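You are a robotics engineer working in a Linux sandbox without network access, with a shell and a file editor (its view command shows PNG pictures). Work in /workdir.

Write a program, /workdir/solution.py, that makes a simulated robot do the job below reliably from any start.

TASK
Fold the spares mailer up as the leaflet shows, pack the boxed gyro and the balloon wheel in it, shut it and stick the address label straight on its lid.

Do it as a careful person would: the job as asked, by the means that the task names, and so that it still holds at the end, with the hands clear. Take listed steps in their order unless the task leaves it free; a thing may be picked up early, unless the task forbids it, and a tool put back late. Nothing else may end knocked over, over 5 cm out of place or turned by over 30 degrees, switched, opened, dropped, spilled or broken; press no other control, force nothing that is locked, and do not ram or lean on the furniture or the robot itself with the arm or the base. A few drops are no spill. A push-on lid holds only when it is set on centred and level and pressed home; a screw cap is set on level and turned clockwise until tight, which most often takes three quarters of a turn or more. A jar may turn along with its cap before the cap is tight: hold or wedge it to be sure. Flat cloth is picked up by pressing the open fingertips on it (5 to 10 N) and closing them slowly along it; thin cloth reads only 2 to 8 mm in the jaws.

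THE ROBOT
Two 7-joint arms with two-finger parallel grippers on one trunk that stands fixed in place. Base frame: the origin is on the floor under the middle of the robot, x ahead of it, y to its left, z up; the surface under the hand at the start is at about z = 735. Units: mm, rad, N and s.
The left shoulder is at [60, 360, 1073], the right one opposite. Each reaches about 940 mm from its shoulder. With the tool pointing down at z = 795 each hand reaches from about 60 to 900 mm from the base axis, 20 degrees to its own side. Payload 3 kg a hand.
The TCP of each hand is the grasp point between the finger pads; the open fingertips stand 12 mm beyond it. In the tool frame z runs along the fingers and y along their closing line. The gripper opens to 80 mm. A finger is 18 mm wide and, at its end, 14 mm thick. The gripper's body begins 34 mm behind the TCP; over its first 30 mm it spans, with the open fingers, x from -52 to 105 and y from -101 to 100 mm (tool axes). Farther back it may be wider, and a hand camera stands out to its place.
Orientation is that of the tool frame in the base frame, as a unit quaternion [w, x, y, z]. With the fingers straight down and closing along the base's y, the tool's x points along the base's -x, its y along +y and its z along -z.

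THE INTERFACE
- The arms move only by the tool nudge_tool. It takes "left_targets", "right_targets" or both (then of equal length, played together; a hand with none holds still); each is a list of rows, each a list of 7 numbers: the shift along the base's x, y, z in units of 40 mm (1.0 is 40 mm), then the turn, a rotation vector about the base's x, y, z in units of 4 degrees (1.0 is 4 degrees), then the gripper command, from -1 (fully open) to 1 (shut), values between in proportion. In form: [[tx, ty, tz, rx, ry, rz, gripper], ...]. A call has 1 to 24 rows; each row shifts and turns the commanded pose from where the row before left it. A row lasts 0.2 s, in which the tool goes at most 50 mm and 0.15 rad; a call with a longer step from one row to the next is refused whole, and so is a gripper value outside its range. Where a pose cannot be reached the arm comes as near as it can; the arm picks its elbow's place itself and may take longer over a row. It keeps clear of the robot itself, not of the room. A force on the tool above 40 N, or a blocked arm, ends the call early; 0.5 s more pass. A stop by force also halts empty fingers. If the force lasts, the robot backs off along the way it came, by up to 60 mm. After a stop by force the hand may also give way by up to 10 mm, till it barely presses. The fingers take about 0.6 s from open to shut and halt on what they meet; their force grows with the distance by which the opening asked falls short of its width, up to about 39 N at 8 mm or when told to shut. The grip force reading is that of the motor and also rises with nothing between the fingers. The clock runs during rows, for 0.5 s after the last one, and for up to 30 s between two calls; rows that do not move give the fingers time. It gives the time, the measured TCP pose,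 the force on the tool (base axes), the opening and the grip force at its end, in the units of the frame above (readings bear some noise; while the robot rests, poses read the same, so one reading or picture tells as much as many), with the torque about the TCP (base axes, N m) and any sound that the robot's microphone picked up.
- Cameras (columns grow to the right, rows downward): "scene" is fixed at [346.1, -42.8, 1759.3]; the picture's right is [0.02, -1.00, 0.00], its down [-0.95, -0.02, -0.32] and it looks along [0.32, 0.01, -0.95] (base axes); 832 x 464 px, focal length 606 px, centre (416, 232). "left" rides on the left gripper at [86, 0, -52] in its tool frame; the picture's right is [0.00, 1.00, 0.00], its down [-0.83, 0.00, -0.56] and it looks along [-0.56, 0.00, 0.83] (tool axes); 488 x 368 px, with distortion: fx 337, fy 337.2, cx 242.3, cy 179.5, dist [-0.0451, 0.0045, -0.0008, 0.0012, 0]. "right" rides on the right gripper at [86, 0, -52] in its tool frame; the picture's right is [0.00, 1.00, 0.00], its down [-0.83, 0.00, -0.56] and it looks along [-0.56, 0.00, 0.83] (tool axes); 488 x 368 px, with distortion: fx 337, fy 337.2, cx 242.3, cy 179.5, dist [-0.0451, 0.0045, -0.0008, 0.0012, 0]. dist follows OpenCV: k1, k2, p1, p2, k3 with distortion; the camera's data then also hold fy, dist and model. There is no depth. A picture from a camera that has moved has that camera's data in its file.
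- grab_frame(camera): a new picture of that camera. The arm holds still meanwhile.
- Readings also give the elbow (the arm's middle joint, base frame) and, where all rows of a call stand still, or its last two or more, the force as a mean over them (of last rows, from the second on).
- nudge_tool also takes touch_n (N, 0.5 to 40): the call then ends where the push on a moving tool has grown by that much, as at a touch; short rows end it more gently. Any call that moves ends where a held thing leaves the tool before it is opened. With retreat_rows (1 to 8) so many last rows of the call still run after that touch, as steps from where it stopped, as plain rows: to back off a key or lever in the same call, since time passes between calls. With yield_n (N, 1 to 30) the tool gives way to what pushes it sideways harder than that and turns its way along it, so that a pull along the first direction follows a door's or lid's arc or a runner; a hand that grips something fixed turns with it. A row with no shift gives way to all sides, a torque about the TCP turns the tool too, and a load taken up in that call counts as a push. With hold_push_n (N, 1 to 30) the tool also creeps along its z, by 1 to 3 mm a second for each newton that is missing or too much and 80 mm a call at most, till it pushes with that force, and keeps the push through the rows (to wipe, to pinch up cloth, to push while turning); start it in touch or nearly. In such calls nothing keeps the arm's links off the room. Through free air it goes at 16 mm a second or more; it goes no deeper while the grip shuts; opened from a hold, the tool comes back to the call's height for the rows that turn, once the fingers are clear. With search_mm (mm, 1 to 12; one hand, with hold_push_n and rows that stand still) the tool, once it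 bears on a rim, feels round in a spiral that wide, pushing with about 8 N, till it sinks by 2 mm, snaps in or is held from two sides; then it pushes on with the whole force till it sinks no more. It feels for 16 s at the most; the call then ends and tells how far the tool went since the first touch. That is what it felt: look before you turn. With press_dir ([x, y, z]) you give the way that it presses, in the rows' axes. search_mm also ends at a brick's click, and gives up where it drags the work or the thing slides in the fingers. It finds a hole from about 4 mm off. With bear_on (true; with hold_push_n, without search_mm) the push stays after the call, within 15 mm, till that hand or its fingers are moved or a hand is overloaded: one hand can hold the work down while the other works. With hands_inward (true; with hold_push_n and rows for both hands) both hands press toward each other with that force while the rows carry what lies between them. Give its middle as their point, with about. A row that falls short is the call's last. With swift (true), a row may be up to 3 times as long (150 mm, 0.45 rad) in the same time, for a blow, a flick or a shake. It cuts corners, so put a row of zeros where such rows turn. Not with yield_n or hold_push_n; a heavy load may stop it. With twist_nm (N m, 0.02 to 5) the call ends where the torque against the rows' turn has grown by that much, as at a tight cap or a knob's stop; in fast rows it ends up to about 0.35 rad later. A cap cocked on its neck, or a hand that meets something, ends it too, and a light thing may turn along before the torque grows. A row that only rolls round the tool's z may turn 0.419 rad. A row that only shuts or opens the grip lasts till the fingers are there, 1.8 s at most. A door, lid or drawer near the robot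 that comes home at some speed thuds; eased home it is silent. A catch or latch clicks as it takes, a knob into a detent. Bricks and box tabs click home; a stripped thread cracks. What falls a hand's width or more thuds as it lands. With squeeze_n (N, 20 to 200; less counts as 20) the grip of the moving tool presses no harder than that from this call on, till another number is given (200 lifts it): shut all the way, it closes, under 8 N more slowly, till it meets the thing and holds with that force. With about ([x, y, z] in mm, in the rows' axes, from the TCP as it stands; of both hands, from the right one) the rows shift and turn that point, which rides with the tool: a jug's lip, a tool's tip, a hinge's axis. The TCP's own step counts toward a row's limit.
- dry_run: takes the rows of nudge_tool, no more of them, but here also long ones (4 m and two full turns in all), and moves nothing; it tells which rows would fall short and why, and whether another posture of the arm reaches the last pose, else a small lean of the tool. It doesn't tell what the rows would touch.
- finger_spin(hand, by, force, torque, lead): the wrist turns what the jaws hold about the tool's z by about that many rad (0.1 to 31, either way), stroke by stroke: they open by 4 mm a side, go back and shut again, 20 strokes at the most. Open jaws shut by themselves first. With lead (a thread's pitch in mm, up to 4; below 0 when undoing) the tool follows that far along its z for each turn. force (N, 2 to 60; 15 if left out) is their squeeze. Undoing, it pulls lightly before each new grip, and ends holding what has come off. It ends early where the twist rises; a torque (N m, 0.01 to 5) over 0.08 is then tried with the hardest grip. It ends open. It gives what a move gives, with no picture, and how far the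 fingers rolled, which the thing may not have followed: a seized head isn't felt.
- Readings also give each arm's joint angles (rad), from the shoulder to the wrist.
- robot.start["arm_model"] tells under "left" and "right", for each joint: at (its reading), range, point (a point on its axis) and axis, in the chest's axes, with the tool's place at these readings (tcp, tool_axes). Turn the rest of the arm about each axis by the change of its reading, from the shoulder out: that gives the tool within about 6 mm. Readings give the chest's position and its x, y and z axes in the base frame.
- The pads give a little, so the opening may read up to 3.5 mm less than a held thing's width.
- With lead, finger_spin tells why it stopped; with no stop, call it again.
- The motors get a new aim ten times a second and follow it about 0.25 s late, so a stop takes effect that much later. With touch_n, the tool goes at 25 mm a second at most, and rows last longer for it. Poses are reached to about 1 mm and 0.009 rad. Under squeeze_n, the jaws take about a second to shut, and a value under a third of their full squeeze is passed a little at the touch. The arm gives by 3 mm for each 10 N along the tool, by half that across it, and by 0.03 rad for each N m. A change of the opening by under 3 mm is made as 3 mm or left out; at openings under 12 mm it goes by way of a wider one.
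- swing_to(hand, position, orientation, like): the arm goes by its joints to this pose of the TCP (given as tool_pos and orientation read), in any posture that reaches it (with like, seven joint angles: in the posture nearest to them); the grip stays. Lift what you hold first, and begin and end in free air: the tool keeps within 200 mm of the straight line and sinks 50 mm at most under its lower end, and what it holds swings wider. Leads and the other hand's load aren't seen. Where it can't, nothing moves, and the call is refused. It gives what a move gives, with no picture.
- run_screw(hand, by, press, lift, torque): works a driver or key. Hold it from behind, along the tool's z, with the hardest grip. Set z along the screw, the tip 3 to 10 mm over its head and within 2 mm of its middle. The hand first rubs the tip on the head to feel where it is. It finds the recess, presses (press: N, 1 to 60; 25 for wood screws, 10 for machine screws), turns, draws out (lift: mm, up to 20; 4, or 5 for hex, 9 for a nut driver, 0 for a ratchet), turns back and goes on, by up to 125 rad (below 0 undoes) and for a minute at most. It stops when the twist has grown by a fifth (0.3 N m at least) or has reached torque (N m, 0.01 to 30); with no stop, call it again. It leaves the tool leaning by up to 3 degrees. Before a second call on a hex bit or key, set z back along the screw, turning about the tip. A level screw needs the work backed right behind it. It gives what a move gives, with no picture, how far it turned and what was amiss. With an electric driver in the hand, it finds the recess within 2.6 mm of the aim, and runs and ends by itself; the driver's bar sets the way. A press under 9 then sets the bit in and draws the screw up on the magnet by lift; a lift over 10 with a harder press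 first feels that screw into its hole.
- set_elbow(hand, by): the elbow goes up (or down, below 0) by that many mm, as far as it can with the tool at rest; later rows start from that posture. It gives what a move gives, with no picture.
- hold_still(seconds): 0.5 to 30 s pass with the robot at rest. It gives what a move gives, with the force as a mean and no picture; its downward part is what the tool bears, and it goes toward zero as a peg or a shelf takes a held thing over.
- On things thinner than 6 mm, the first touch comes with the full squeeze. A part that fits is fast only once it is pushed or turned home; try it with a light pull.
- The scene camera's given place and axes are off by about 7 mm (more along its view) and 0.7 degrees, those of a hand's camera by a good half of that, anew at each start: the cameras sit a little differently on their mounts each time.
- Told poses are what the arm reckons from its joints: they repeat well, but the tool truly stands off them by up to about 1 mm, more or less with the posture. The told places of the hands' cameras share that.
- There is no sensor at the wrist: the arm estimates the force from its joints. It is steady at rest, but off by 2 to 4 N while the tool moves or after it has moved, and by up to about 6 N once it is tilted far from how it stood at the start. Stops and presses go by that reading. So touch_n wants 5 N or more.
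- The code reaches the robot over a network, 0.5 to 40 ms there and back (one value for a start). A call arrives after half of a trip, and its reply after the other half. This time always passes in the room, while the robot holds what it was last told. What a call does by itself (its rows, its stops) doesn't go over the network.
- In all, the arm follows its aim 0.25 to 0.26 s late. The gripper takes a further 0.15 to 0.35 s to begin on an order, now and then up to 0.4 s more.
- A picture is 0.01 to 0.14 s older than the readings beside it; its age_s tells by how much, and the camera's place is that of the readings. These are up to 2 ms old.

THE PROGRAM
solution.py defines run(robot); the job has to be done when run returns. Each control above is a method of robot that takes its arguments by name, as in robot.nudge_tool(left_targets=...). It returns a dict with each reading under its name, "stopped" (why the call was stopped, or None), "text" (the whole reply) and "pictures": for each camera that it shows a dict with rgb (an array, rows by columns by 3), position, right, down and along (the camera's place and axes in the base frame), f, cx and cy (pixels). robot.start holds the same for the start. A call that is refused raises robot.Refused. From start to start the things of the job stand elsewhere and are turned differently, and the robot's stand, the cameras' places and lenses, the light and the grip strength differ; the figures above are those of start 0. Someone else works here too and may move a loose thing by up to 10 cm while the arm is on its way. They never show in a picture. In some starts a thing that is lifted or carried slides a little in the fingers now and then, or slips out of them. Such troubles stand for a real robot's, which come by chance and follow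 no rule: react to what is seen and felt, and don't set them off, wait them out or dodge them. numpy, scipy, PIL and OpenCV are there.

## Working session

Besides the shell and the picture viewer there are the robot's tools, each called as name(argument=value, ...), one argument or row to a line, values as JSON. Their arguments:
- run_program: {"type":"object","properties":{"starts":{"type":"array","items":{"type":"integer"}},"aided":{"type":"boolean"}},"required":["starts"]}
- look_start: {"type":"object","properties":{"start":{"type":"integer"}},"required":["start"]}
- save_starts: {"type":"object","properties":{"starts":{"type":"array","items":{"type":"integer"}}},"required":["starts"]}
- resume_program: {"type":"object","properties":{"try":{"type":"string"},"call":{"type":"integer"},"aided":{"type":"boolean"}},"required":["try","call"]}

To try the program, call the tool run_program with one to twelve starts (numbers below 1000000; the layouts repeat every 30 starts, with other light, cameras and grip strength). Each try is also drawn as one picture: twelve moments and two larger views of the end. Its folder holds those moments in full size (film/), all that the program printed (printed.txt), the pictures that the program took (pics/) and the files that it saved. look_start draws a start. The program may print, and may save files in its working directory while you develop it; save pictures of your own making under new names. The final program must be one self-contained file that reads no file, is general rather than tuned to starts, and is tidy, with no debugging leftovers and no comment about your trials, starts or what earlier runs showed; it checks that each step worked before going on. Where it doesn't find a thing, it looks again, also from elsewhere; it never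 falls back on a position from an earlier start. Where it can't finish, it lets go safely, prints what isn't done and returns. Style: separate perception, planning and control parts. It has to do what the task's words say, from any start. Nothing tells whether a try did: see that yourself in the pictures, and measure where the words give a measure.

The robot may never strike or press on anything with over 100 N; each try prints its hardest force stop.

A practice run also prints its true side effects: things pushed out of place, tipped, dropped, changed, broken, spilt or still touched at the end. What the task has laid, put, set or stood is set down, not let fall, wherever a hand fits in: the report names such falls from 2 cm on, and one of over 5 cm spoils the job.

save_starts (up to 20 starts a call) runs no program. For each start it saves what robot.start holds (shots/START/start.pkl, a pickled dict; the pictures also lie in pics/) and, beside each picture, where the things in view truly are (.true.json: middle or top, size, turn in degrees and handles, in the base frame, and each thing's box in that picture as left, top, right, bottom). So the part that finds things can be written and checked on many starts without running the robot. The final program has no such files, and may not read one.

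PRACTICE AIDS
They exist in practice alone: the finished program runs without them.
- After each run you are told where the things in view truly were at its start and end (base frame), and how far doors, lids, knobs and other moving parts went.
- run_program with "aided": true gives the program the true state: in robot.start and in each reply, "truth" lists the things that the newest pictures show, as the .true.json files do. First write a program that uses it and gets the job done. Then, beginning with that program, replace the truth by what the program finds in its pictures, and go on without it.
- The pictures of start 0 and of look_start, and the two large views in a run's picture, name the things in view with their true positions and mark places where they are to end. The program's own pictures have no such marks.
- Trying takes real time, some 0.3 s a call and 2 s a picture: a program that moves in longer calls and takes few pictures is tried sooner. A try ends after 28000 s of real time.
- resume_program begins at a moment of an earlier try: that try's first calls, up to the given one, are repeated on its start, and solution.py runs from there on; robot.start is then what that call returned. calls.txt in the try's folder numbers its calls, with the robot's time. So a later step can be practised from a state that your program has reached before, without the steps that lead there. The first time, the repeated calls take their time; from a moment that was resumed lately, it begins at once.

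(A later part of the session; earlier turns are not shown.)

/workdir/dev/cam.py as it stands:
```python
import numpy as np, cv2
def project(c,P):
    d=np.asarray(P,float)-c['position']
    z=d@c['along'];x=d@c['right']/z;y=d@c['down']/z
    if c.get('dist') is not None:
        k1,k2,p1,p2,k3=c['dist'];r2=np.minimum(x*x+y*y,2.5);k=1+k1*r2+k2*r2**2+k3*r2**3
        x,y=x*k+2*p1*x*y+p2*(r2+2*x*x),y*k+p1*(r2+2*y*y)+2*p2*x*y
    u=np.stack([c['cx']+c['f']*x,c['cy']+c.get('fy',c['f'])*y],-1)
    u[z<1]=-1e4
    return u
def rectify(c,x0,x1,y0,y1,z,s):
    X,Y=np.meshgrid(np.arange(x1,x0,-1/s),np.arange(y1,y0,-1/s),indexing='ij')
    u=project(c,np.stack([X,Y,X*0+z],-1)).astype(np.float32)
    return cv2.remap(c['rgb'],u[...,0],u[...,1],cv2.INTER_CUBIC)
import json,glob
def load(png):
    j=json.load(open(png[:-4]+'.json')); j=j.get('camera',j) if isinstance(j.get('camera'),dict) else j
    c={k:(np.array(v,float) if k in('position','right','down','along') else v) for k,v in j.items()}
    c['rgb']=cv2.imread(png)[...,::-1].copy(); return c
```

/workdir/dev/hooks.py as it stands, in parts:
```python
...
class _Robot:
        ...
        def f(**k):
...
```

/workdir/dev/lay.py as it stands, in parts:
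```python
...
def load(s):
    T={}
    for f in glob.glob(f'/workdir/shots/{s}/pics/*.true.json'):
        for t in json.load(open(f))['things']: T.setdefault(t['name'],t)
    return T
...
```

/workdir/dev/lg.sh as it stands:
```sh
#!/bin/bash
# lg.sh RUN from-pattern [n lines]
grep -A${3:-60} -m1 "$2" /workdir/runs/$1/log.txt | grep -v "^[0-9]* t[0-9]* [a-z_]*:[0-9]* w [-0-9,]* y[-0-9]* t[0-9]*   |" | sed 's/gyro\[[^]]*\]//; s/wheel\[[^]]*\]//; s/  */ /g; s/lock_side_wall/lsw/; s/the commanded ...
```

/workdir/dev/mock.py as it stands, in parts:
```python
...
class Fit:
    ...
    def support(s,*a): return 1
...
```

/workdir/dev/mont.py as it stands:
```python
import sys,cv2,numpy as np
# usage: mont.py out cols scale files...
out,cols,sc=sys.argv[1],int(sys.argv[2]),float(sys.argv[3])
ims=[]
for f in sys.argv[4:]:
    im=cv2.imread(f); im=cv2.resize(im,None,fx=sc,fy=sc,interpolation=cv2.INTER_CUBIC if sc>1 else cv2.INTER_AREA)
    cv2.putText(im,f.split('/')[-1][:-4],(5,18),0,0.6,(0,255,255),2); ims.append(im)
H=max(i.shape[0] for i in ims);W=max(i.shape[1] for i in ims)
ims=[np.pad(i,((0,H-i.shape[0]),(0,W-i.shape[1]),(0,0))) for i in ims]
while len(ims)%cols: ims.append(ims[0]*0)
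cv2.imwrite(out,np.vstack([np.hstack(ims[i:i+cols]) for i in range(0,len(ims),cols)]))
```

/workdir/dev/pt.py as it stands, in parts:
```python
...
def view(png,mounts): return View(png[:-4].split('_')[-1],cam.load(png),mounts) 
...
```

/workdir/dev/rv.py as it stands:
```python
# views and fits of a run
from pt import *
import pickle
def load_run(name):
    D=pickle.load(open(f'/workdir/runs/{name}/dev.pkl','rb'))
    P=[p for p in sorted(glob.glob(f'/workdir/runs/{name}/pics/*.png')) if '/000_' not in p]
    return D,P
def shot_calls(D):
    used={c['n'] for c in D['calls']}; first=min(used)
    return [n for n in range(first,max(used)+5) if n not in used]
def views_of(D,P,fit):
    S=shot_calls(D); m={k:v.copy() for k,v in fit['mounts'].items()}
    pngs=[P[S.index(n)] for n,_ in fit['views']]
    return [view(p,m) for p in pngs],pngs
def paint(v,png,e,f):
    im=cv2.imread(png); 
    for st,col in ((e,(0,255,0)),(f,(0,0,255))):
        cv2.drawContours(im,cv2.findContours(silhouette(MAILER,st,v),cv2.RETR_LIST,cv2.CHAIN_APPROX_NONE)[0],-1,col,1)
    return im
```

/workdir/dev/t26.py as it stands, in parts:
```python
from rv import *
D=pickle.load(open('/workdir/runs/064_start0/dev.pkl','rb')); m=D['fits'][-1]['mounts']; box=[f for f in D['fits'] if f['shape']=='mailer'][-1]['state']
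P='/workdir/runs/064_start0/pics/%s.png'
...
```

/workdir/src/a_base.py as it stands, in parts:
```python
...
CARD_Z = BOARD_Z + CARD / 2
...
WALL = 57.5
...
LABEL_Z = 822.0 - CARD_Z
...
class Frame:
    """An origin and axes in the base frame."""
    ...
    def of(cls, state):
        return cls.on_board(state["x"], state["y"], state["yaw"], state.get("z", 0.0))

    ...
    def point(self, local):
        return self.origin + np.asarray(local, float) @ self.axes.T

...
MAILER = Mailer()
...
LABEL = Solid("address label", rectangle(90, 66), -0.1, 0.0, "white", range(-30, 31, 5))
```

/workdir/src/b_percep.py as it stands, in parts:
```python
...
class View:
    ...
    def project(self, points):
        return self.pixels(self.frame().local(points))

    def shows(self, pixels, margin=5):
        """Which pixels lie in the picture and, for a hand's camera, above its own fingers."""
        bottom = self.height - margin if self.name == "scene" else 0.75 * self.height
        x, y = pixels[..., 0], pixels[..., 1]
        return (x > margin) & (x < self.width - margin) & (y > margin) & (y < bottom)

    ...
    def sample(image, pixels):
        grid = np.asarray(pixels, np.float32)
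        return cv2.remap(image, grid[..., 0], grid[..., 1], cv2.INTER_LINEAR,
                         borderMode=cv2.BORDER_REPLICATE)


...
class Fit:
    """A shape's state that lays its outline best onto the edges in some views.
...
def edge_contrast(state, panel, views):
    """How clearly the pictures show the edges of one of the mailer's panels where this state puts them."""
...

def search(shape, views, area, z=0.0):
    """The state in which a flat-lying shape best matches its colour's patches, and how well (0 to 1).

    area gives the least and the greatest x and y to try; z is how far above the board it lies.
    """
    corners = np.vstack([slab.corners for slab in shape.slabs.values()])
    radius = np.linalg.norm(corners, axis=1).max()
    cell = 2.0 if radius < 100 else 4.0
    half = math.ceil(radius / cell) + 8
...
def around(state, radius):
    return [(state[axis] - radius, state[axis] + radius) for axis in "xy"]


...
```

```bash
cd /workdir/dev && cat pt.py | head -40; cat > t28.py <<'E'
from rv import *
for run,names in (('064_start0',('350_left','351_right','354_left','355_right')),('065_start22',('364_left','365_right','368_left','369_right'))):
    D=pickle.load(open(f'/workdir/runs/{run}/dev.pkl','rb')); f=[f for f in D['fits'] if f['shape']=='mailer'][-1]; m=f['mounts']; box=f['state']
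    V=[view(f'/workdir/runs/{run}/pics/{n}.png',m) for n in names]
    print(run,{k:round(v,1) for k,v in box.items()})
    for a in range(30,97,5):
        st={**box,'lid':a,'tuck':88 if a>65 else 60}
        fit=Fit(MAILER,st,{'x':1,'y':1},V,3)
        print(a,'contrast %.3f'%edge_contrast(st,'lid',V),[round(edge_contrast(st,'lid',[v]),2) for v in V],'support %.2f lid %.2f n=%d'%(fit.support(),fit.support('lid'),(fit.names=='lid').sum()))
E
python3 t28.py; python3 mont.py ../tmp/m.png 4 0.8 ../runs/064_start0/pics/{350_left,351_right,354_left,355_right}.png ../runs/065_start22/pics/{364_left,365_right,368_left,369_right}.png
```

```text
import sys,glob,json,time
sys.path.insert(0,'/workdir/dev')
import cam
for f in sorted(glob.glob('/workdir/src/[a-c]_*.py')): exec(compile(open(f).read(),f,'exec'))
np.set_printoptions(precision=2,suppress=True,linewidth=200)
def mounts0(): return {n:np.zeros(10) for n in ('left','right','scene')}
def view(png,mounts): return View(png[:-4].split('_')[-1],cam.load(png),mounts) 
def overlay(fit,pngs,sc=1.0):
    out=[];i=0
    for o,p in zip(fit.outlines,pngs):
        im=cv2.resize(cv2.imread(p),None,fx=sc,fy=sc,interpolation=cv2.INTER_CUBIC)
        for px,m in zip(o.pixels,fit.matched[i:i+len(o.pixels)]): cv2.circle(im,tuple(np.round((px+.5)*sc-.5).astype(int)),1,(0,255,0) if m else (0,0,255),-1)
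        i+=len(o.pixels); cv2.putText(im,p.split('/')[-1][:-4],(5,15),0,0.5,(0,255,255),1); out.append(im)
    return out
def sheet(ims,cols,path='/workdir/tmp/a.png'):
    H=max(i.shape[0] for i in ims);W=max(i.shape[1] for i in ims)
    ims=[np.pad(i,((0,H-i.shape[0]),(0,W-i.shape[1]),(0,0))) for i in ims]
    while len(ims)%cols: ims.append(ims[0]*0)
    cv2.imwrite(path,np.vstack([np.hstack(ims[i:i+cols]) for i in range(0,len(ims),cols)]))
TRUE={1:(572,-71,13),4:(572,-120,0),9:(572,80,0),19:(565,96,0),22:(576,-51,-4),28:(565,-5,0)}
064_start0 {'x': np.float64(595.5), 'y': np.float64(-1.3), 'z': 0.0, 'yaw': np.float64(2.7), 'back': 90, 'lid': np.float64(91.0), 'left back ear': 90, 'right back ear': 90, 'front': 90, 'right front ear': 90, 'right outer': 90, 'right top': 90, 'right inner': 90, 'left front ear': 90, 'left outer': 90, 'left top': 90, 'left inner': 90, 'tuck': 88, 'left wing': 103, 'right wing': 103}
30 contrast 0.156 [np.float32(0.12), np.float32(0.12), np.float32(0.09), np.float32(0.07)] support 0.67 lid 0.08 n=13
35 contrast 0.148 [np.float32(0.11), np.float32(0.11), np.float32(0.1), np.float32(0.08)] support 0.70 lid 0.12 n=2
40 contrast 0.134 [np.float32(0.1), np.float32(0.1), np.float32(0.09), np.float32(0.07)] support 0.69 lid 0.00 n=1
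45 contrast 0.147 [np.float32(0.13), np.float32(0.13), np.float32(0.08), np.float32(0.07)] support 0.69 lid 0.00 n=1
50 contrast 0.136 [np.float32(0.12), np.float32(0.13), np.float32(0.08), np.float32(0.07)] support 0.68 lid 0.00 n=1
55 contrast 0.100 [np.float32(0.12), np.float32(0.12), np.float32(0.05), np.float32(0.05)] support 0.66 lid 0.00 n=1
60 contrast 0.092 [np.float32(0.11), np.float32(0.12), np.float32(0.08), np.float32(0.03)] support 0.63 lid 0.00 n=1
65 contrast 0.069 [np.float32(0.1), np.float32(0.11), np.float32(0.04), np.float32(0.03)] support 0.61 lid 0.12 n=1
70 contrast 0.072 [np.float32(0.09), np.float32(0.11), np.float32(0.05), np.float32(0.04)] support 0.52 lid 0.12 n=1
75 contrast 0.070 [np.float32(0.09), np.float32(0.1), np.float32(0.05), np.float32(0.04)] support 0.52 lid 0.12 n=1
80 contrast 0.087 [np.float32(0.11), np.float32(0.13), np.float32(0.05), np.float32(0.06)] support 0.50 lid 0.00 n=0
85 contrast 0.121 [np.float32(0.12), np.float32(0.16), np.float32(0.07), np.float32(0.11)] support 0.62 lid 0.00 n=1
90 contrast 0.214 [np.float32(0.18), np.float32(0.2), np.float32(0.16), np.float32(0.25)] support 0.70 lid 0.00 n=0
95 contrast 0.238 [np.float32(0.21), np.float32(0.19), np.float32(0.19), np.float32(0.2)] support 0.70 lid 0.00 n=0
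065_start22 {'x': np.float64(523.4), 'y': np.float64(-7.3), 'z': 0.0, 'yaw': np.float64(5.7), 'back': 90, 'lid': np.float64(91.0), 'left back ear': 90, 'right back ear': 90, 'front': 90, 'right front ear': 90, 'right outer': 90, 'right top': 90, 'right inner': 90, 'left front ear': 90, 'left outer': 90, 'left top': 90, 'left inner': 90, 'tuck': 88, 'left wing': 103, 'right wing': 103}
30 contrast 0.172 [np.float32(0.1), np.float32(0.06), np.float32(0.14), np.float32(0.13)] support 0.75 lid 0.88 n=8
35 contrast 0.174 [np.float32(0.11), np.float32(0.08), np.float32(0.14), np.float32(0.13)] support 0.74 lid 0.75 n=7
40 contrast 0.181 [np.float32(0.12), np.float32(0.08), np.float32(0.16), np.float32(0.12)] support 0.74 lid 0.00 n=1
45 contrast 0.222 [np.float32(0.15), np.float32(0.1), np.float32(0.2), np.float32(0.17)] support 0.74 lid 0.00 n=1
50 contrast 0.252 [np.float32(0.18), np.float32(0.13), np.float32(0.23), np.float32(0.2)] support 0.75 lid 0.00 n=1
55 contrast 0.189 [np.float32(0.14), np.float32(0.07), np.float32(0.2), np.float32(0.2)] support 0.72 lid 0.00 n=1
60 contrast 0.149 [np.float32(0.13), np.float32(0.08), np.float32(0.17), np.float32(0.16)] support 0.70 lid 0.00 n=1
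65 contrast 0.136 [np.float32(0.12), np.float32(0.08), np.float32(0.17), np.float32(0.14)] support 0.67 lid 0.00 n=1
70 contrast 0.138 [np.float32(0.13), np.float32(0.09), np.float32(0.18), np.float32(0.13)] support 0.58 lid 0.00 n=1
75 contrast 0.159 [np.float32(0.16), np.float32(0.09), np.float32(0.2), np.float32(0.14)] support 0.58 lid 0.00 n=1
80 contrast 0.202 [np.float32(0.21), np.float32(0.12), np.float32(0.24), np.float32(0.19)] support 0.55 lid 0.00 n=0
85 contrast 0.218 [np.float32(0.19), np.float32(0.18), np.float32(0.23), np.float32(0.23)] support 0.70 lid 0.00 n=1
90 contrast 0.256 [np.float32(0.22), np.float32(0.23), np.float32(0.25), np.float32(0.26)] support 0.74 lid 0.00 n=0
95 contrast 0.267 [np.float32(0.2), np.float32(0.19), np.float32(0.23), np.float32(0.25)] support 0.74 lid 0.00 n=0
```

View /workdir/tmp/m.png

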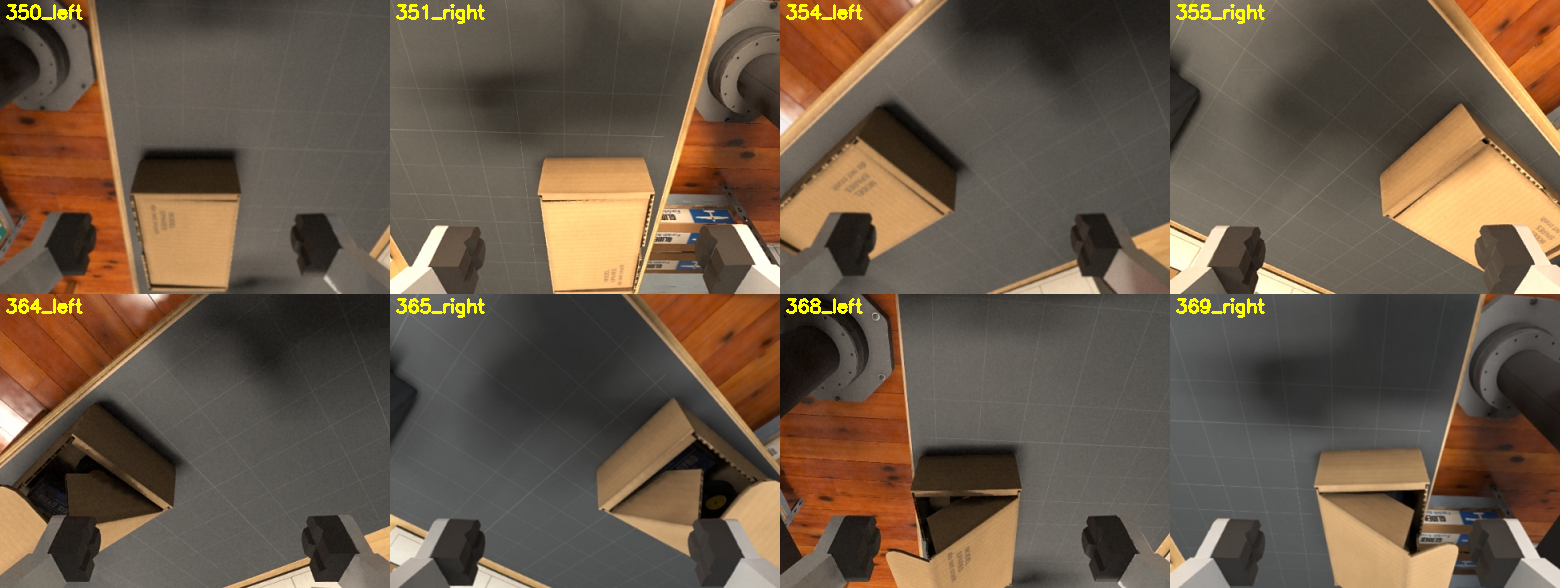

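```bash
cd /workdir && python3 - <<'E'
import re
p='src/b_percep.py'; s=open(p).read()
s=s.replace('''def search(shape, views, area, z=0.0):''','''def lid_gap(state, views):
    """The largest share of the shut lid's place in which a view shows the dark inside of the box."""
    grid = np.stack(np.broadcast_arrays(np.arange(-48, 49, 4)[:, None], np.arange(-80, 81, 4), WALL), -1)
    shares = []
    for view in views:
        pixels = view.project(Frame.of(state).point(grid))
        grey = view.sample(cv2.GaussianBlur(view.grey, (0, 0), 1.5), pixels)[view.shows(pixels)]
        if len(grey) > 50:
            shares.append(np.mean(grey < 0.4 * np.percentile(grey, 85)))
    return max(shares, default=1.0)


def search(shape, views, area, z=0.0):''')
s=s.replace("else 0.75 * self.height","else 0.72 * self.height")
open(p,'w').write(s)
E
cd dev; cat > t28.py <<'E'
from rv import *
for run,names in (('064_start0',('350_left','351_right','354_left','355_right','397_left','413_left','416_left')),('065_start22',('364_left','365_right','368_left','369_right'))):
    D=pickle.load(open(f'/workdir/runs/{run}/dev.pkl','rb')); f=[f for f in D['fits'] if f['shape']=='mailer'][-1]; m=f['mounts']; box=f['state']
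    V=[view(f'/workdir/runs/{run}/pics/{n}.png',m) for n in names]
    print(run,[round(lid_gap(box,[v]),3) for v in V])
# label tints
for run,names,st in (('064_start0',('358_right','361_right','364_right'),dict(x=708,y=-350)),('065_start22',('376_right','380_right','384_right'),dict(x=652,y=-355))):
    D=pickle.load(open(f'/workdir/runs/{run}/dev.pkl','rb')); m=D['fits'][-1]['mounts']
    for n in names:
        p=f'/workdir/runs/{run}/pics/{n}.png'; v=view(p,m); rgb=cv2.imread(p)[...,::-1]
        def col(du,dv,z): 
            px=v.project(np.array([st['x']+du,st['y']+dv,CARD_Z+z])); return rgb[int(px[1])-2:int(px[1])+3,int(px[0])-2:int(px[0])+3].reshape(-1,3).mean(0).round() if v.shows(px) else None
        print(run,n,'label',col(-38,25,LABEL_Z),col(38,-25,LABEL_Z),'feeder',col(10,48,LABEL_Z),'board',col(-90,0,0),'score %.2f'%search(LABEL,[v],around(st,100),LABEL_Z)[1])
E
python3 t28.py;  python3 mont.py ../tmp/m.png 4 0.8 ../runs/064_start0/pics/{358_right,361_right,364_right,380_left}.png ../runs/065_start22/pics/{376_right,380_right,384_right}.png ../runs/064_start0/pics/413_left.png
```

```text
064_start0 [1.0, np.float64(0.0), np.float64(0.0), np.float64(0.0), np.float64(0.072), np.float64(0.058), np.float64(0.0)]
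065_start22 [np.float64(0.272), np.float64(0.41), 1.0, np.float64(0.233)]
064_start0 358_right label [245. 217. 184.] [255. 245. 208.] feeder [60. 56. 51.] board [86. 78. 68.] score 0.74
064_start0 361_right label [253. 227. 193.] [247. 218. 183.] feeder [63. 59. 55.] board [76. 69. 60.] score 0.76
064_start0 364_right label [254. 254. 254.] [255. 245. 208.] feeder [117. 110. 101.] board [69. 64. 55.] score 0.87
065_start22 376_right label [163. 158. 150.] [191. 185. 174.] feeder [38. 39. 40.] board [45. 46. 45.] score 0.45
065_start22 380_right label [242. 238. 231.] [175. 168. 159.] feeder [85. 88. 91.] board [49. 50. 49.] score 0.67
065_start22 384_right label None [246. 249. 247.] feeder [78. 80. 83.] board [29. 30. 30.] score 0.67
```

View /workdir/tmp/m.png

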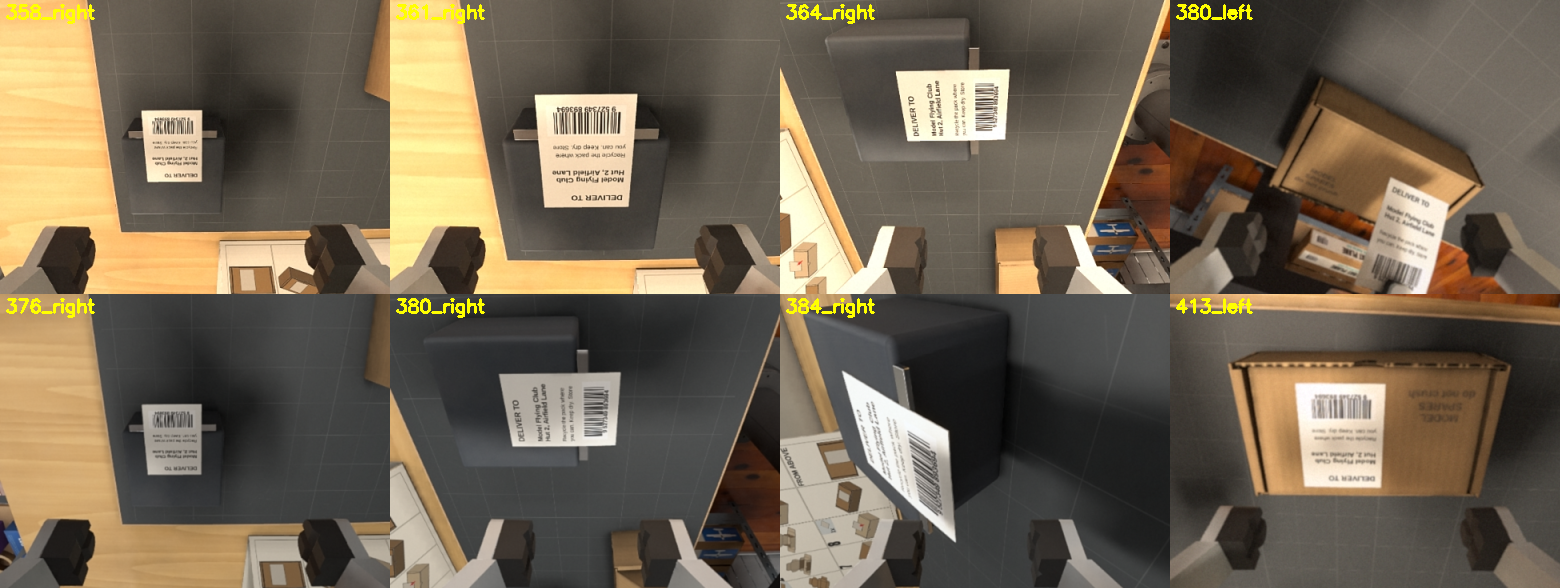

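```bash
cd /workdir && dev/lg.sh 061_start22 "== locking the left" 30 220; dev/lg.sh 065_start19 "== locking the left" 26 200; dev/lg.sh 065_start1 "== raising the back" 24 200
```

```text
== locking the left wall after call 159
160 t306 lsw:2 l 528,-54,748 y1 t0 | l[-2,0,-1] w80 s-11 r[0,-2,14] w3 
 FIT mailer [162] err [ 0.3 0.3 -0.4] sup 0.98 n108 x=528.3(0.2) y=-53.7(0.3) yaw=0.6(0.1)
163 t309 lsw:5 l 528,-54,748 y1 t0 | l[-1,0,0] w0 s-27 r[0,0,14] w3 
164 t311 lsw:5 l 528,-54,748 y1 t0 | l[-1,4,3] w0 s-27 r[0,-1,14] w3 
165 t316 lsw:5 l 528,-54,748 y1 t0 Li=37 Lo=12 Lt=27 | l[-2,2,0] w0 s-20 r[0,-1,14] w3 
166 t318 lsw:5 l 528,-54,748 y1 t0 Li=24 Lo=60 Lt=18 | l[-1,0,-1] w0 s-17 r[-1,-1,14] w3 
167 t320 lsw:5 l 528,-54,748 y1 t0 Lo=73 | l[0,0,0] w80 s-18 r[0,-1,14] w3 
168 t323 lsw:5 l 528,-54,748 y1 t0 Li=37 Lo=90 Lt=57 | l[-1,1,2] w55 s-21 r[0,0,14] w3 
169 t325 lsw:5 l 528,-54,748 y1 t0 Li=49 Lt=99 | l[-1,1,4] w31 s-29 r[0,-1,15] w3 
170 t327 lsw:5 l 528,-54,749 y1 t0 LBe=90 LFe=90 Li=65 Lt=96 | l[-1,-1,-2] w21 s-24 r[0,0,14] w3 
171 t328 lsw:5 l 528,-53,748 y1 t0 Li=110 Lt=70 | l[-4,2,7] w9 s-24 r[1,2,13] w3 
172 t331 lsw:6 l 528,-53,748 y1 t0 Li=106 | l[0,0,-2] w36 s-19 r[0,1,14] w3 
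173 t336 lsw:6 l 528,-52,748 y1 t0 | l[-3,-12,12] w37 s-32 r[2,4,12] w3 
174 t337 lsw:6 l 528,-52,748 y1 t0 Li=109 | l[-1,-4,-4] w36 s-33 r[-1,6,5] w3 STOP stopped in row 3 (right hand): the arm was blocked; 
175 t338 lsw:6 r 528,-52,748 y1 t0 | l[-1,-2,0] w36 r[1,1,13] w3 s69 
END {'B': 90.1, 'F': 90.9, 'lid': -23.1, 'RBe': 89.5, 'LBe': 89.5, 'RFe': 89.5, 'Ri': 87.9, 'Ro': 90.5, 'Rt': 90.2, 'LFe': 89.6, 'Li': 108.8, 'Lo': 90.5, 'Lt': 70.1} [([152.2, 99.0, 1246.9], [-1.689, -0.824, 2.32, 2.063,
== locking the left wall after call 173
174 t332 lsw:2 l 684,17,748 y0 t0 | l[1,0,-1] w80 s21 r[-2,-1,14] w3 
175 t334 lsw:3 l 684,17,748 y0 t0 | l[0,0,-1] w0 s18 r[-3,-1,14] w3 
176 t337 lsw:3 l 684,17,748 y0 t0 | l[0,3,1] w0 s18 r[-2,-2,14] w3 
177 t341 lsw:3 l 685,16,748 y-1 t0 Li=46 Lo=12 Lt=18 | l[0,3,-4] w0 s34 r[1,-3,12] w3 
178 t344 lsw:3 l 685,16,748 y-1 t0 Li=31 Lo=61 Lt=11 | l[1,1,-3] w0 s33 r[1,-2,14] w3 
179 t346 lsw:3 l 685,16,748 y-1 t0 Lo=74 | l[-1,2,-3] w80 s33 r[0,-3,13] w3 
180 t349 lsw:7 l 685,16,748 y-1 t0 Li=75 Lo=90 Lt=23 | l[1,1,0] w55 s33 r[0,-3,13] w3 
181 t351 lsw:7 l 685,16,748 y-1 t0 LBe=90 LFe=90 Li=129 Lo=89 Lt=19 | l[0,-3,-1] w32 s22 r[-2,-4,14] w3 
182 t352 lsw:7 l 684,18,749 y0 t0 Li=136 Lo=90 Lt=23 | l[-1,-5,-1] w22 s19 r[0,-1,12] w3 
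183 t353 lsw:7 l 684,18,749 y0 t0 Li=126 Lt=51 | l[1,-2,-1] w9 s19 r[1,-1,12] w3 
184 t354 lsw:8 r 684,18,749 y0 t0 Li=124 Lt=56 | l[1,0,-1] w9 r[1,-1,15] w3 s69 
185 t356 lsw:8 l 684,18,748 y0 t0 Lt=43 | l[1,-2,-2] w26 s19 r[1,-1,14] w3 
186 t357 lsw:8 l 684,18,748 y0 t0 Li=103 Lt=64 | l[-4,-2,12] w26 s19 r[1,0,14] w3 
187 t358 lsw:8 l 684,18,748 y0 t0 Li=110 Lt=69 | l[-4,0,11] w10 s19 r[1,-1,14] w3 
188 t360 lsw:8 l 684,18,748 y0 t0 | l[-7,1,21] w10 s19 r[2,-1,13] w3 
189 t362 lsw:8 l 684,18,748 y0 t0 Lt=58 | l[1,-1,1] w27 s19 r[0,-2,15] w3 
190 t363 lsw:8 l 684,18,748 y0 t0 Lo=89 Lt=50 | l[-1,-1,-1] w36 s26 r[-3,-3,16] w3 
191 t369 lsw:8 l 684,18,748 y0 t0 Li=106 Lt=74 | l[0,-7,9] w37 s15 r[-1,-1,15] w3 
192 t371 lsw:8 l 683,22,748 y1 t0 | l[-2,-18,6] w37 s11 r[2,8,13] w2 
193 t373 lsw:8 l 683,22,748 y1 t0 Li=98 Lt=81 | l[-4,-5,19] w36 s18 r[3,8,13] w2 
194 t375 lsw:9 l 683,20,749 y0 t0 | l[-1,0,-1] w60 s17 r[-1,6,14] w2 
195 t377 lsw:11 l 683,20,749 y0 t0 | l[0,0,-1] w80 s18 r[-2,5,14] w2 
198 t381 lsw:15 l 684,20,749 y0 t0 | l[2,0,-2] w80 s26 r[-1,5,16] w2 
199 t384 lsw:7 l 684,19,749 y0 t0 | l[2,-1,-3] w55 s27 r[-1,4,16] w2 
200 t386 lsw:7 l 684,18,749 y0 t0 Lt=80 | l[1,-1,-2] w31 s16 r[-3,2,16] w2 
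== raising the back wall after call 29
30 t37 raise_back_wall:2 r 532,-63,748 y-1 t0 | l[1,2,-3] w80 r[1,0,0] w80 s-1 
31 t40 raise_back_wall:2 r 532,-63,748 y-1 t0 | l[2,2,-3] w80 r[0,0,0] w80 s39 
32 t42 raise_back_wall:3 r 532,-63,748 y-1 t0 | l[1,2,-3] w80 r[0,0,-1] w80 s59 
33 t47 raise_back_wall:5 lr 532,-63,748 y-1 t0 | l[1,3,-2] w0 s20 r[1,-1,0] w0 s39 
34 t48 raise_back_wall:6 r 532,-63,748 y-1 t0 | l[1,3,-3] w0 r[-1,0,-1] w0 s59 
35 t50 raise_back_wall:7 l 532,-63,749 y-1 t0 | l[-2,5,9] w0 s20 r[-1,-1,-1] w0 
36 t54 raise_back_wall:8 r 538,-65,769 y1 t16 B=11 F=3 lid=5 | l[2,4,9] w0 r[-3,-3,0] w0 s55 
37 t56 raise_back_wall:8 r 583,-72,809 y8 t69 B=61 lid=8 | l[4,3,8] w0 r[-2,-1,-2] w0 s68 
38 t57 raise_back_wall:8 r 606,-71,809 y10 t91 B=87 lid=4 | l[3,1,6] w0 r[-2,-1,0] w0 s72 
40 t64 raise_back_wall:10 r 565,-79,789 y10 t45 B=44 F=1 lid=1 | l[3,0,6] w0 r[0,1,1] w0 s60 
41 t67 raise_back_wall:11 lr 564,-78,789 y10 t44 | l[1,4,-2] w80 s9 r[-1,1,-1] w0 s64 
42 t70 raise_back_wall:12 r 547,-81,748 y10 t0 B=42 | l[1,2,-1] w80 r[0,1,0] w0 s63 
43 t72 raise_back_wall:12 r 547,-81,748 y10 t0 | l[0,4,-3] w80 r[0,1,-1] w80 s66 
 FIT mailer [45, 46] err [-14.9 21.1 -10.4] sup 0.10 n191 x=532.1(0.4) y=-59.9(2.5) yaw=-0.4(0.2) back=41.7(2.0) lid=-0.7(2.7)
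47 t74 give_up:4 l 547,-81,748 y10 t0 | l[0,4,-3] w80 s9 r[0,1,-1] w80 
48 t75 give_up:5 l 547,-81,748 y10 t0 | l[0,0,-2] w80 s9 r[0,1,-1] w80 
49 t76 give_up:4 r 547,-81,748 y10 t0 | l[0,-1,-2] w80 r[0,1,-1] w80 s66 
50 t77 give_up:5 r 547,-81,748 y10 t0 | l[0,1,-1] w80 r[1,1,-2] w80 s67 
END {'B': 42.0, 'F': 1.4, 'lid': 1.0} [([307.8, 292.8, 1274.0], [0.182, 0.658, 0.262, 1.314, -0.169, 1.194, -2.435]), ([197.1, -612.1, 1230.0], [-1.353, 1.129, 1.869, 2.461, -1.065, 1.4, 0.442])]
```

```bash
cd /workdir && for r in 061_start0 061_start3 061_start19 061_start22 063_start0 063_start3 063_start19 063_start22 065_start3 065_start19 065_start22 065_start1; do echo $r; dev/lg.sh $r "== raising the back" 18 110 | grep -E "raise_back_wall:(7|8|12|11|6) |FIT" | sed 's/raise_back_wall/rbw/' | tail -7 | head -6; done
```

```text
061_start0
061_start3
061_start19
32 t52 rbw:6 r 531,95,749 y0 t0 | l[0,1,0] w0 r[-4,-4,13] w0 s66 
33 t56 rbw:7 l 536,97,768 y-1 t16 B=11 F=3 lid=5 | l[-2,1,-2] w0 s57 r[1,-2,14] w0 
34 t57 rbw:7 l 580,100,807 y-4 t74 B=70 F=5 | l[-2,0,-1] w0 s64 r[4,0,11] w0 
35 t58 rbw:7 l 602,99,807 y-4 t97 B=95 lid=2 | l[-1,0,-1] w0 s66 r[3,0,12] w0 
39 t71 rbw:11 l 537,103,749 y-5 t0 B=46 | l[0,0,-2] w0 s56 r[-1,-2,-1] w80 
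40 t73 rbw:11 l 537,103,749 y-5 t0 | l[0,0,-2] w80 s60 r[-2,-1,-1] w80 
061_start22
40 t64 rbw:6 r 526,-10,749 y0 t0 | l[-2,-1,-1] w0 q6=-0.31 r[-5,-1,13] w0 s70 
41 t68 rbw:7 l 530,-9,767 y0 t16 B=12 F=4 lid=3 | l[-4,0,-2] w0 s-21 q6=-0.16 r[-2,0,13] w0 
42 t71 rbw:7 l 573,-8,805 y-2 t75 B=73 | l[-4,0,-1] w0 s-34 r[3,0,12] w0 
43 t72 rbw:7 l 596,-9,805 y-2 t98 B=98 lid=1 | l[-3,0,0] w0 s-39 r[2,1,12] w0 
47 t85 rbw:11 l 528,-7,748 y-2 t0 B=48 | l[-1,0,-1] w0 s-36 r[0,0,-1] w79 
48 t88 rbw:11 l 528,-7,748 y-2 t0 | l[-1,0,-2] w80 s-25 r[0,1,0] w79 
063_start0
34 t46 rbw:6 l 588,-4,749 y2 t0 | l[-4,2,14] w0 s38 r[0,-1,2] w0 
35 t49 rbw:7 r 591,-4,768 y2 t16 B=12 lid=4 | l[0,1,13] w0 r[-5,-3,0] w0 s44 
36 t51 rbw:7 r 634,-8,806 y7 t72 B=68 F=2 | l[3,0,13] w0 r[-2,0,0] w0 s51 
37 t52 rbw:7 r 657,-6,805 y7 t96 B=95 lid=1 | l[3,0,11] w0 r[-2,-2,1] w0 s56 
41 t65 rbw:11 r 593,-12,749 y7 t0 B=46 | l[-1,0,0] w80 r[0,0,0] w0 s48 
42 t67 rbw:11 r 593,-12,749 y7 t0 | l[-1,0,0] w80 r[0,0,0] w80 s51 
063_start3
063_start19
34 t49 rbw:6 l 536,98,749 y1 t1 | l[-5,0,16] w0 s34 r[-2,-1,1] w0 
35 t52 rbw:7 r 540,97,764 y2 t15 B=15 F=0 | l[0,0,14] w0 r[-6,-5,0] w0 s41 
36 t54 rbw:7 r 582,97,803 y3 t74 B=74 | l[2,-1,15] w0 r[-4,0,1] w0 s46 
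37 t55 rbw:7 r 604,98,805 y3 t96 B=96 F=4 | l[3,-2,15] w0 r[-5,-3,-1] w0 s49 
41 t68 rbw:11 r 540,95,749 y4 t0 B=47 | l[0,0,-1] w80 r[0,-3,0] w0 s48 
42 t70 rbw:11 r 540,95,749 y4 t0 | l[0,0,-1] w80 r[0,0,-2] w80 s51 
063_start22
42 t60 rbw:6 l 529,-18,749 y0 t0 | l[-4,2,12] w0 s30 r[0,1,0] w0 
43 t63 rbw:7 r 533,-20,768 y1 t16 B=11 F=4 lid=4 | l[-2,1,14] w0 r[-3,0,-1] w0 s40 
44 t65 rbw:7 r 576,-25,808 y7 t70 B=64 lid=6 | l[3,-2,12] w0 r[-2,0,-1] w0 s46 
45 t66 rbw:7 r 599,-23,807 y7 t94 B=92 lid=2 | l[2,-2,12] w0 r[-1,0,-1] w0 s49 
49 t79 rbw:11 r 536,-29,748 y7 t0 B=45 | l[-1,0,0] w79 r[-1,0,0] w0 s43 
50 t81 rbw:11 r 536,-29,748 y7 t0 | l[-1,-1,-1] w79 r[1,1,-2] w80 s48 
065_start3
36 t53 rbw:8 r 536,-145,768 y0 t16 B=12 F=4 lid=4 | l[3,0,12] w0 r[-5,-2,0] w0 s56 
37 t55 rbw:8 r 579,-150,804 y4 t72 B=70 | l[5,-2,10] w0 r[-3,1,1] w0 s70 
38 t56 rbw:8 r 602,-149,805 y4 t96 B=96 lid=1 | l[5,-1,10] w0 r[-3,0,0] w0 s74 
41 t66 rbw:11 lr 560,-151,792 y5 t50 | l[1,-1,-1] w80 s18 r[-1,0,0] w0 s63 
42 t69 rbw:12 r 538,-153,748 y5 t0 B=46 | l[2,-1,-1] w80 r[-1,-2,1] w0 s62 
43 t71 rbw:12 r 538,-153,748 y5 t0 | l[1,-2,-1] w80 r[0,-1,-1] w80 s64 
065_start19
36 t56 rbw:8 r 535,94,767 y1 t16 B=14 F=4 lid=3 | l[0,-2,14] w0 r[-4,-4,-1] w0 s55 
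37 t58 rbw:8 r 579,92,803 y3 t75 B=75 lid=1 | l[3,-4,12] w0 r[-1,-1,0] w0 s64 
38 t59 rbw:8 r 601,93,805 y3 t98 B=98 | l[2,-4,13] w0 r[-3,-3,0] w0 s68 
41 t68 rbw:11 lr 558,94,793 y4 t51 | l[0,0,-1] w80 s22 r[-2,-1,-1] w0 s64 
42 t72 rbw:12 r 535,92,748 y4 t0 B=48 | l[1,-2,-1] w80 r[0,-2,-1] w0 s64 
43 t74 rbw:12 r 535,92,748 y4 t0 | l[1,-2,-1] w80 r[0,0,-1] w80 s66 
065_start22
44 t66 rbw:8 r 531,-20,769 y2 t16 B=11 F=4 lid=5 | l[0,1,13] w0 r[-4,-3,0] w0 s55 
45 t68 rbw:8 r 574,-23,806 y6 t73 B=70 | l[3,-1,11] w0 r[-2,2,0] w0 s68 
46 t69 rbw:8 r 597,-21,806 y6 t97 B=96 lid=1 | l[2,-1,12] w0 r[-1,0,0] w0 s72 
49 t79 rbw:11 lr 554,-24,792 y6 t50 | l[0,0,0] w79 s17 r[-1,0,0] w0 s65 
50 t82 rbw:12 r 532,-27,748 y6 t0 B=46 | l[0,0,-1] w79 r[1,1,0] w0 s64 
51 t84 rbw:12 r 532,-27,748 y6 t0 | l[0,-1,0] w79 r[1,2,-2] w80 s67 
065_start1
36 t54 rbw:8 r 538,-65,769 y1 t16 B=11 F=3 lid=5 | l[2,4,9] w0 r[-3,-3,0] w0 s55 
37 t56 rbw:8 r 583,-72,809 y8 t69 B=61 lid=8 | l[4,3,8] w0 r[-2,-1,-2] w0 s68 
38 t57 rbw:8 r 606,-71,809 y10 t91 B=87 lid=4 | l[3,1,6] w0 r[-2,-1,0] w0 s72 
41 t67 rbw:11 lr 564,-78,789 y10 t44 | l[1,4,-2] w80 s9 r[-1,1,-1] w0 s64 
42 t70 rbw:12 r 547,-81,748 y10 t0 B=42 | l[1,2,-1] w80 r[0,1,0] w0 s63 
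43 t72 rbw:12 r 547,-81,748 y10 t0 | l[0,4,-3] w80 r[0,1,-1] w80 s66 
```

```bash
cd /workdir && dev/lg.sh 064_start0 "== peeling" 60 200; ls runs/055*; grep -n "label" runs/055_start0/printed.txt | tail -22 | cut -c1-220
```

```text
== peeling the label after call 311
312 t530 peel_label:2 r 594,-1,748 y3 t0 | l[-1,-1,0] w80 r[-1,1,0] w80 s41 
 FIT address label [314] err [ 0.2 -0.8 0.3] sup 1.00 n136 x=708.2(0.2) y=-350.8(0.1) yaw=0.3(0.3)
 FIND address label [314] score 0.94 
315 t533 peel_label:4 r 594,-1,748 y3 t0 | l[0,1,0] w80 r[-1,-1,-1] w80 s44 
318 t537 peel_label:5 r 594,-1,748 y3 t0 | l[0,0,1] w80 r[-2,0,1] w40 s56 
 FIT address label [317, 320] err [ 0.9 -0.9 0.6] sup 0.94 n250 x=708.9(0.1) y=-350.9(0.1) yaw=0.6(0.2)
 FIND address label [317, 320] score 0.83 
321 t539 peel_label:8 r 594,-1,748 y3 t0 | l[-1,1,0] w80 r[0,-1,0] w40 s56 
322 t541 peel_label:9 r 594,-1,748 y3 t0 | l[0,0,0] w80 r[0,-1,2] w40 s50 
323 t542 peel_label:10 r 594,-1,748 y3 t0 | l[0,1,0] w80 r[-1,-3,2] w40 s53 
324 t544 peel_label:10 r 594,-1,748 y3 t0 | l[1,1,0] w80 r[-2,-1,0] w40 s54 
327 t546 peel_label:12 r 594,-1,748 y3 t0 label[715, -350, 833, 0, 0] | l[0,1,1] w80 r[0,0,15] w0 s54 
328 t551 peel_label:13 r 594,-1,748 y3 t0 label[730, -351, 862, 0, 51] | l[0,0,2] w80 r[-1,0,0] w0 s51 
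329 t552 peel_label:13 r 594,-1,748 y3 t0 label[709, -351, 893, 0, 51] | l[0,1,1] w80 r[0,-2,0] w0 s48 
330 t553 peel_label:14 w 594,-1,748 y3 t0 label[709, -351, 894, 0, 51] | l[0,1,1] w80 r[0,-2,1] w0 
== sticking the label on after call 331
332 t557 stick_label:3 r 594,-1,748 y3 t0 label[607, -20, 874, 3, 51] | l[0,0,1] w80 r[0,0,0] w0 s51 
333 t562 stick_label:4 l 594,-1,748 y3 t0 label[606, -20, 874, 3, 51] | l[0,0,0] w80 s-5 r[-1,-1,1] w0 
336 t564 stick_label:5 r 594,-1,748 y3 t0 label[612, -20, 853, 3, 51] | l[0,0,0] w80 r[-1,-1,2] w0 s52 
337 t565 stick_label:5 r 594,-1,748 y3 t0 label[612, -20, 843, 3, 51] | l[0,0,0] w80 r[1,-1,2] w0 s52 
338 t569 stick_label:5 r 593,0,748 y3 t0 label[601, -21, 820, 3, 6] | l[-1,1,0] w80 r[0,-2,2] w0 s53 
339 t570 stick_label:6 w 593,0,748 y3 t0 label[601, -21, 821, 3, 6] | l[-1,1,0] w80 r[0,-2,2] w0 
341 t573 stick_label:7 l 594,0,748 y3 t0 label[601, -21, 821, 2, 6] | l[1,0,-1] w0 s4 r[0,0,2] w0 
342 t575 stick_label:7 l 593,0,748 y3 t0 label[601, -21, 820, 2, 10] | l[1,0,11] w0 s4 r[0,-1,2] w0 
343 t576 stick_label:8 r 593,0,748 y3 t0 | l[1,0,12] w0 r[-1,-1,0] w12 s53 
344 t580 stick_label:8 r 593,0,748 y3 t0 label[596, -21, 808, 2, 4] | l[1,0,12] w0 r[-1,-2,1] w12 s53 
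345 t582 stick_label:8 r 593,0,748 y3 t0 | l[1,0,12] w0 r[0,-1,1] w12 s52 
346 t583 stick_label:8 r 593,0,748 y3 t0 | l[1,0,12] w0 r[-2,0,1] w12 s54 
347 t586 stick_label:9 l 593,0,748 y3 t0 label[596, -21, 806, 2, 2] | l[0,0,1] w0 s-0 r[-1,-2,2] w12 
348 t588 stick_label:10 r 593,0,748 y3 t0 | l[0,0,-1] w0 r[-1,0,1] w80 s63 
349 t593 stick_label:11 l 593,0,748 y3 t0 | l[-1,-1,-2] w80 s-10 r[-1,0,0] w80 
352 t597 stick_label:13 l 593,0,748 y3 t0 | l[0,0,0] w30 s-14 r[-1,0,0] w80 
353 t598 stick_label:13 l 593,0,749 y3 t1 label[597, -21, 807, 2, 2] | l[-4,2,14] w30 s-15 r[-1,0,0] w80 
354 t599 stick_label:13 l 593,0,748 y3 t0 label[596, -21, 806, 2, 2] | l[0,0,0] w30 s-14 r[-1,0,0] w80 
355 t600 stick_label:13 l 593,0,748 y3 t0 | l[-1,0,2] w30 s-13 r[-1,-1,0] w80 
356 t602 stick_label:13 l 593,0,748 y3 t0 | l[-5,2,13] w30 s-14 r[-1,-1,0] w80 
357 t603 stick_label:13 l 593,0,748 y3 t0 | l[0,0,1] w30 s-13 r[-1,0,1] w80 
358 t604 stick_label:13 l 593,0,748 y3 t0 | l[-1,0,1] w30 s-12 r[-1,-1,0] w80 
359 t605 stick_label:13 l 594,0,748 y3 t0 label[596, -22, 806, 2, 2] | l[-5,3,11] w30 s-13 r[-1,-1,0] w80 
360 t606 stick_label:13 l 594,0,748 y3 t0 label[597, -22, 806, 2, 2] | l[-1,0,0] w30 s-12 r[-1,-1,0] w80 
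361 t608 stick_label:13 l 594,0,748 y3 t0 | l[0,0,1] w30 s-13 r[-2,-1,1] w80 
362 t609 stick_label:13 l 594,0,748 y3 t0 | l[-2,3,10] w30 s-13 r[-2,-1,0] w80 
363 t610 stick_label:13 l 594,0,748 y3 t0 | l[0,0,0] w30 s-12 r[-2,-1,0] w80 
364 t611 stick_label:14 l 594,0,748 y3 t0 | l[0,-1,0] w80 s-10 r[-1,-1,0] w80 
367 t614 stick_label:14 l 594,0,748 y3 t0 | l[0,0,2] w80 s-4 r[-1,0,0] w80 
END {'B': 91.3, 'F': 89.4, 'LFe': 90.0, 'lid': 91.2, 'RBe': 89.5, 'RFe': 89.5, 'Ri': 91.0, 'Ro': 89.5, 'Rt': 88.3, 'LBe': 90.0, 'Li': 90.8, 'Lo': 90.4, 'Lt': 88.6, 'T': 88.4, 'Lw': 103.5, 'Rw': 101.4}
calls.txt
film
film.png
pics
printed.txt
solution.py
5:{'name': 'address label', 'centre': [703.0, -350.0, 843.0], 'size': [66.0, 90.0, 0.0], 'yaw': -90.0, 'tilt': 44, 'foot_top_z': [822.0, 864.0]}
7:{'name': 'address label', 'centre': [717.0, -351.0, 837.0], 'size': [66.0, 90.0, 0.0], 'yaw': -90.0, 'tilt': 14, 'foot_top_z': [822.0, 851.0]}
9:{'name': 'address label', 'centre': [721.0, -351.0, 842.0], 'size': [66.0, 90.0, 0.0], 'yaw': -90.0, 'tilt': 25, 'foot_top_z': [822.0, 863.0]}
11:{'name': 'address label', 'centre': [725.0, -351.0, 848.0], 'size': [66.0, 90.0, 0.0], 'yaw': -90.0, 'tilt': 35, 'foot_top_z': [822.0, 874.0]}
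13:{'name': 'address label', 'centre': [726.0, -351.0, 854.0], 'size': [66.0, 90.0, 0.0], 'yaw': -90.0, 'tilt': 46, 'foot_top_z': [822.0, 886.0]}
15:{'name': 'address label', 'centre': [728.0, -350.0, 861.0], 'size': [66.0, 90.0, 0.0], 'yaw': -90.0, 'tilt': 51, 'foot_top_z': [827.0, 896.0]}
17:{'name': 'address label', 'centre': [707.0, -351.0, 913.0], 'size': [66.0, 90.0, 0.0], 'yaw': -90.0, 'tilt': 51, 'foot_top_z': [878.0, 947.0]}
20:{'name': 'address label', 'centre': [588.0, -49.0, 892.0], 'size': [66.0, 90.0, 0.0], 'yaw': -95.0, 'tilt': 51, 'foot_top_z': [858.0, 927.0]}
```

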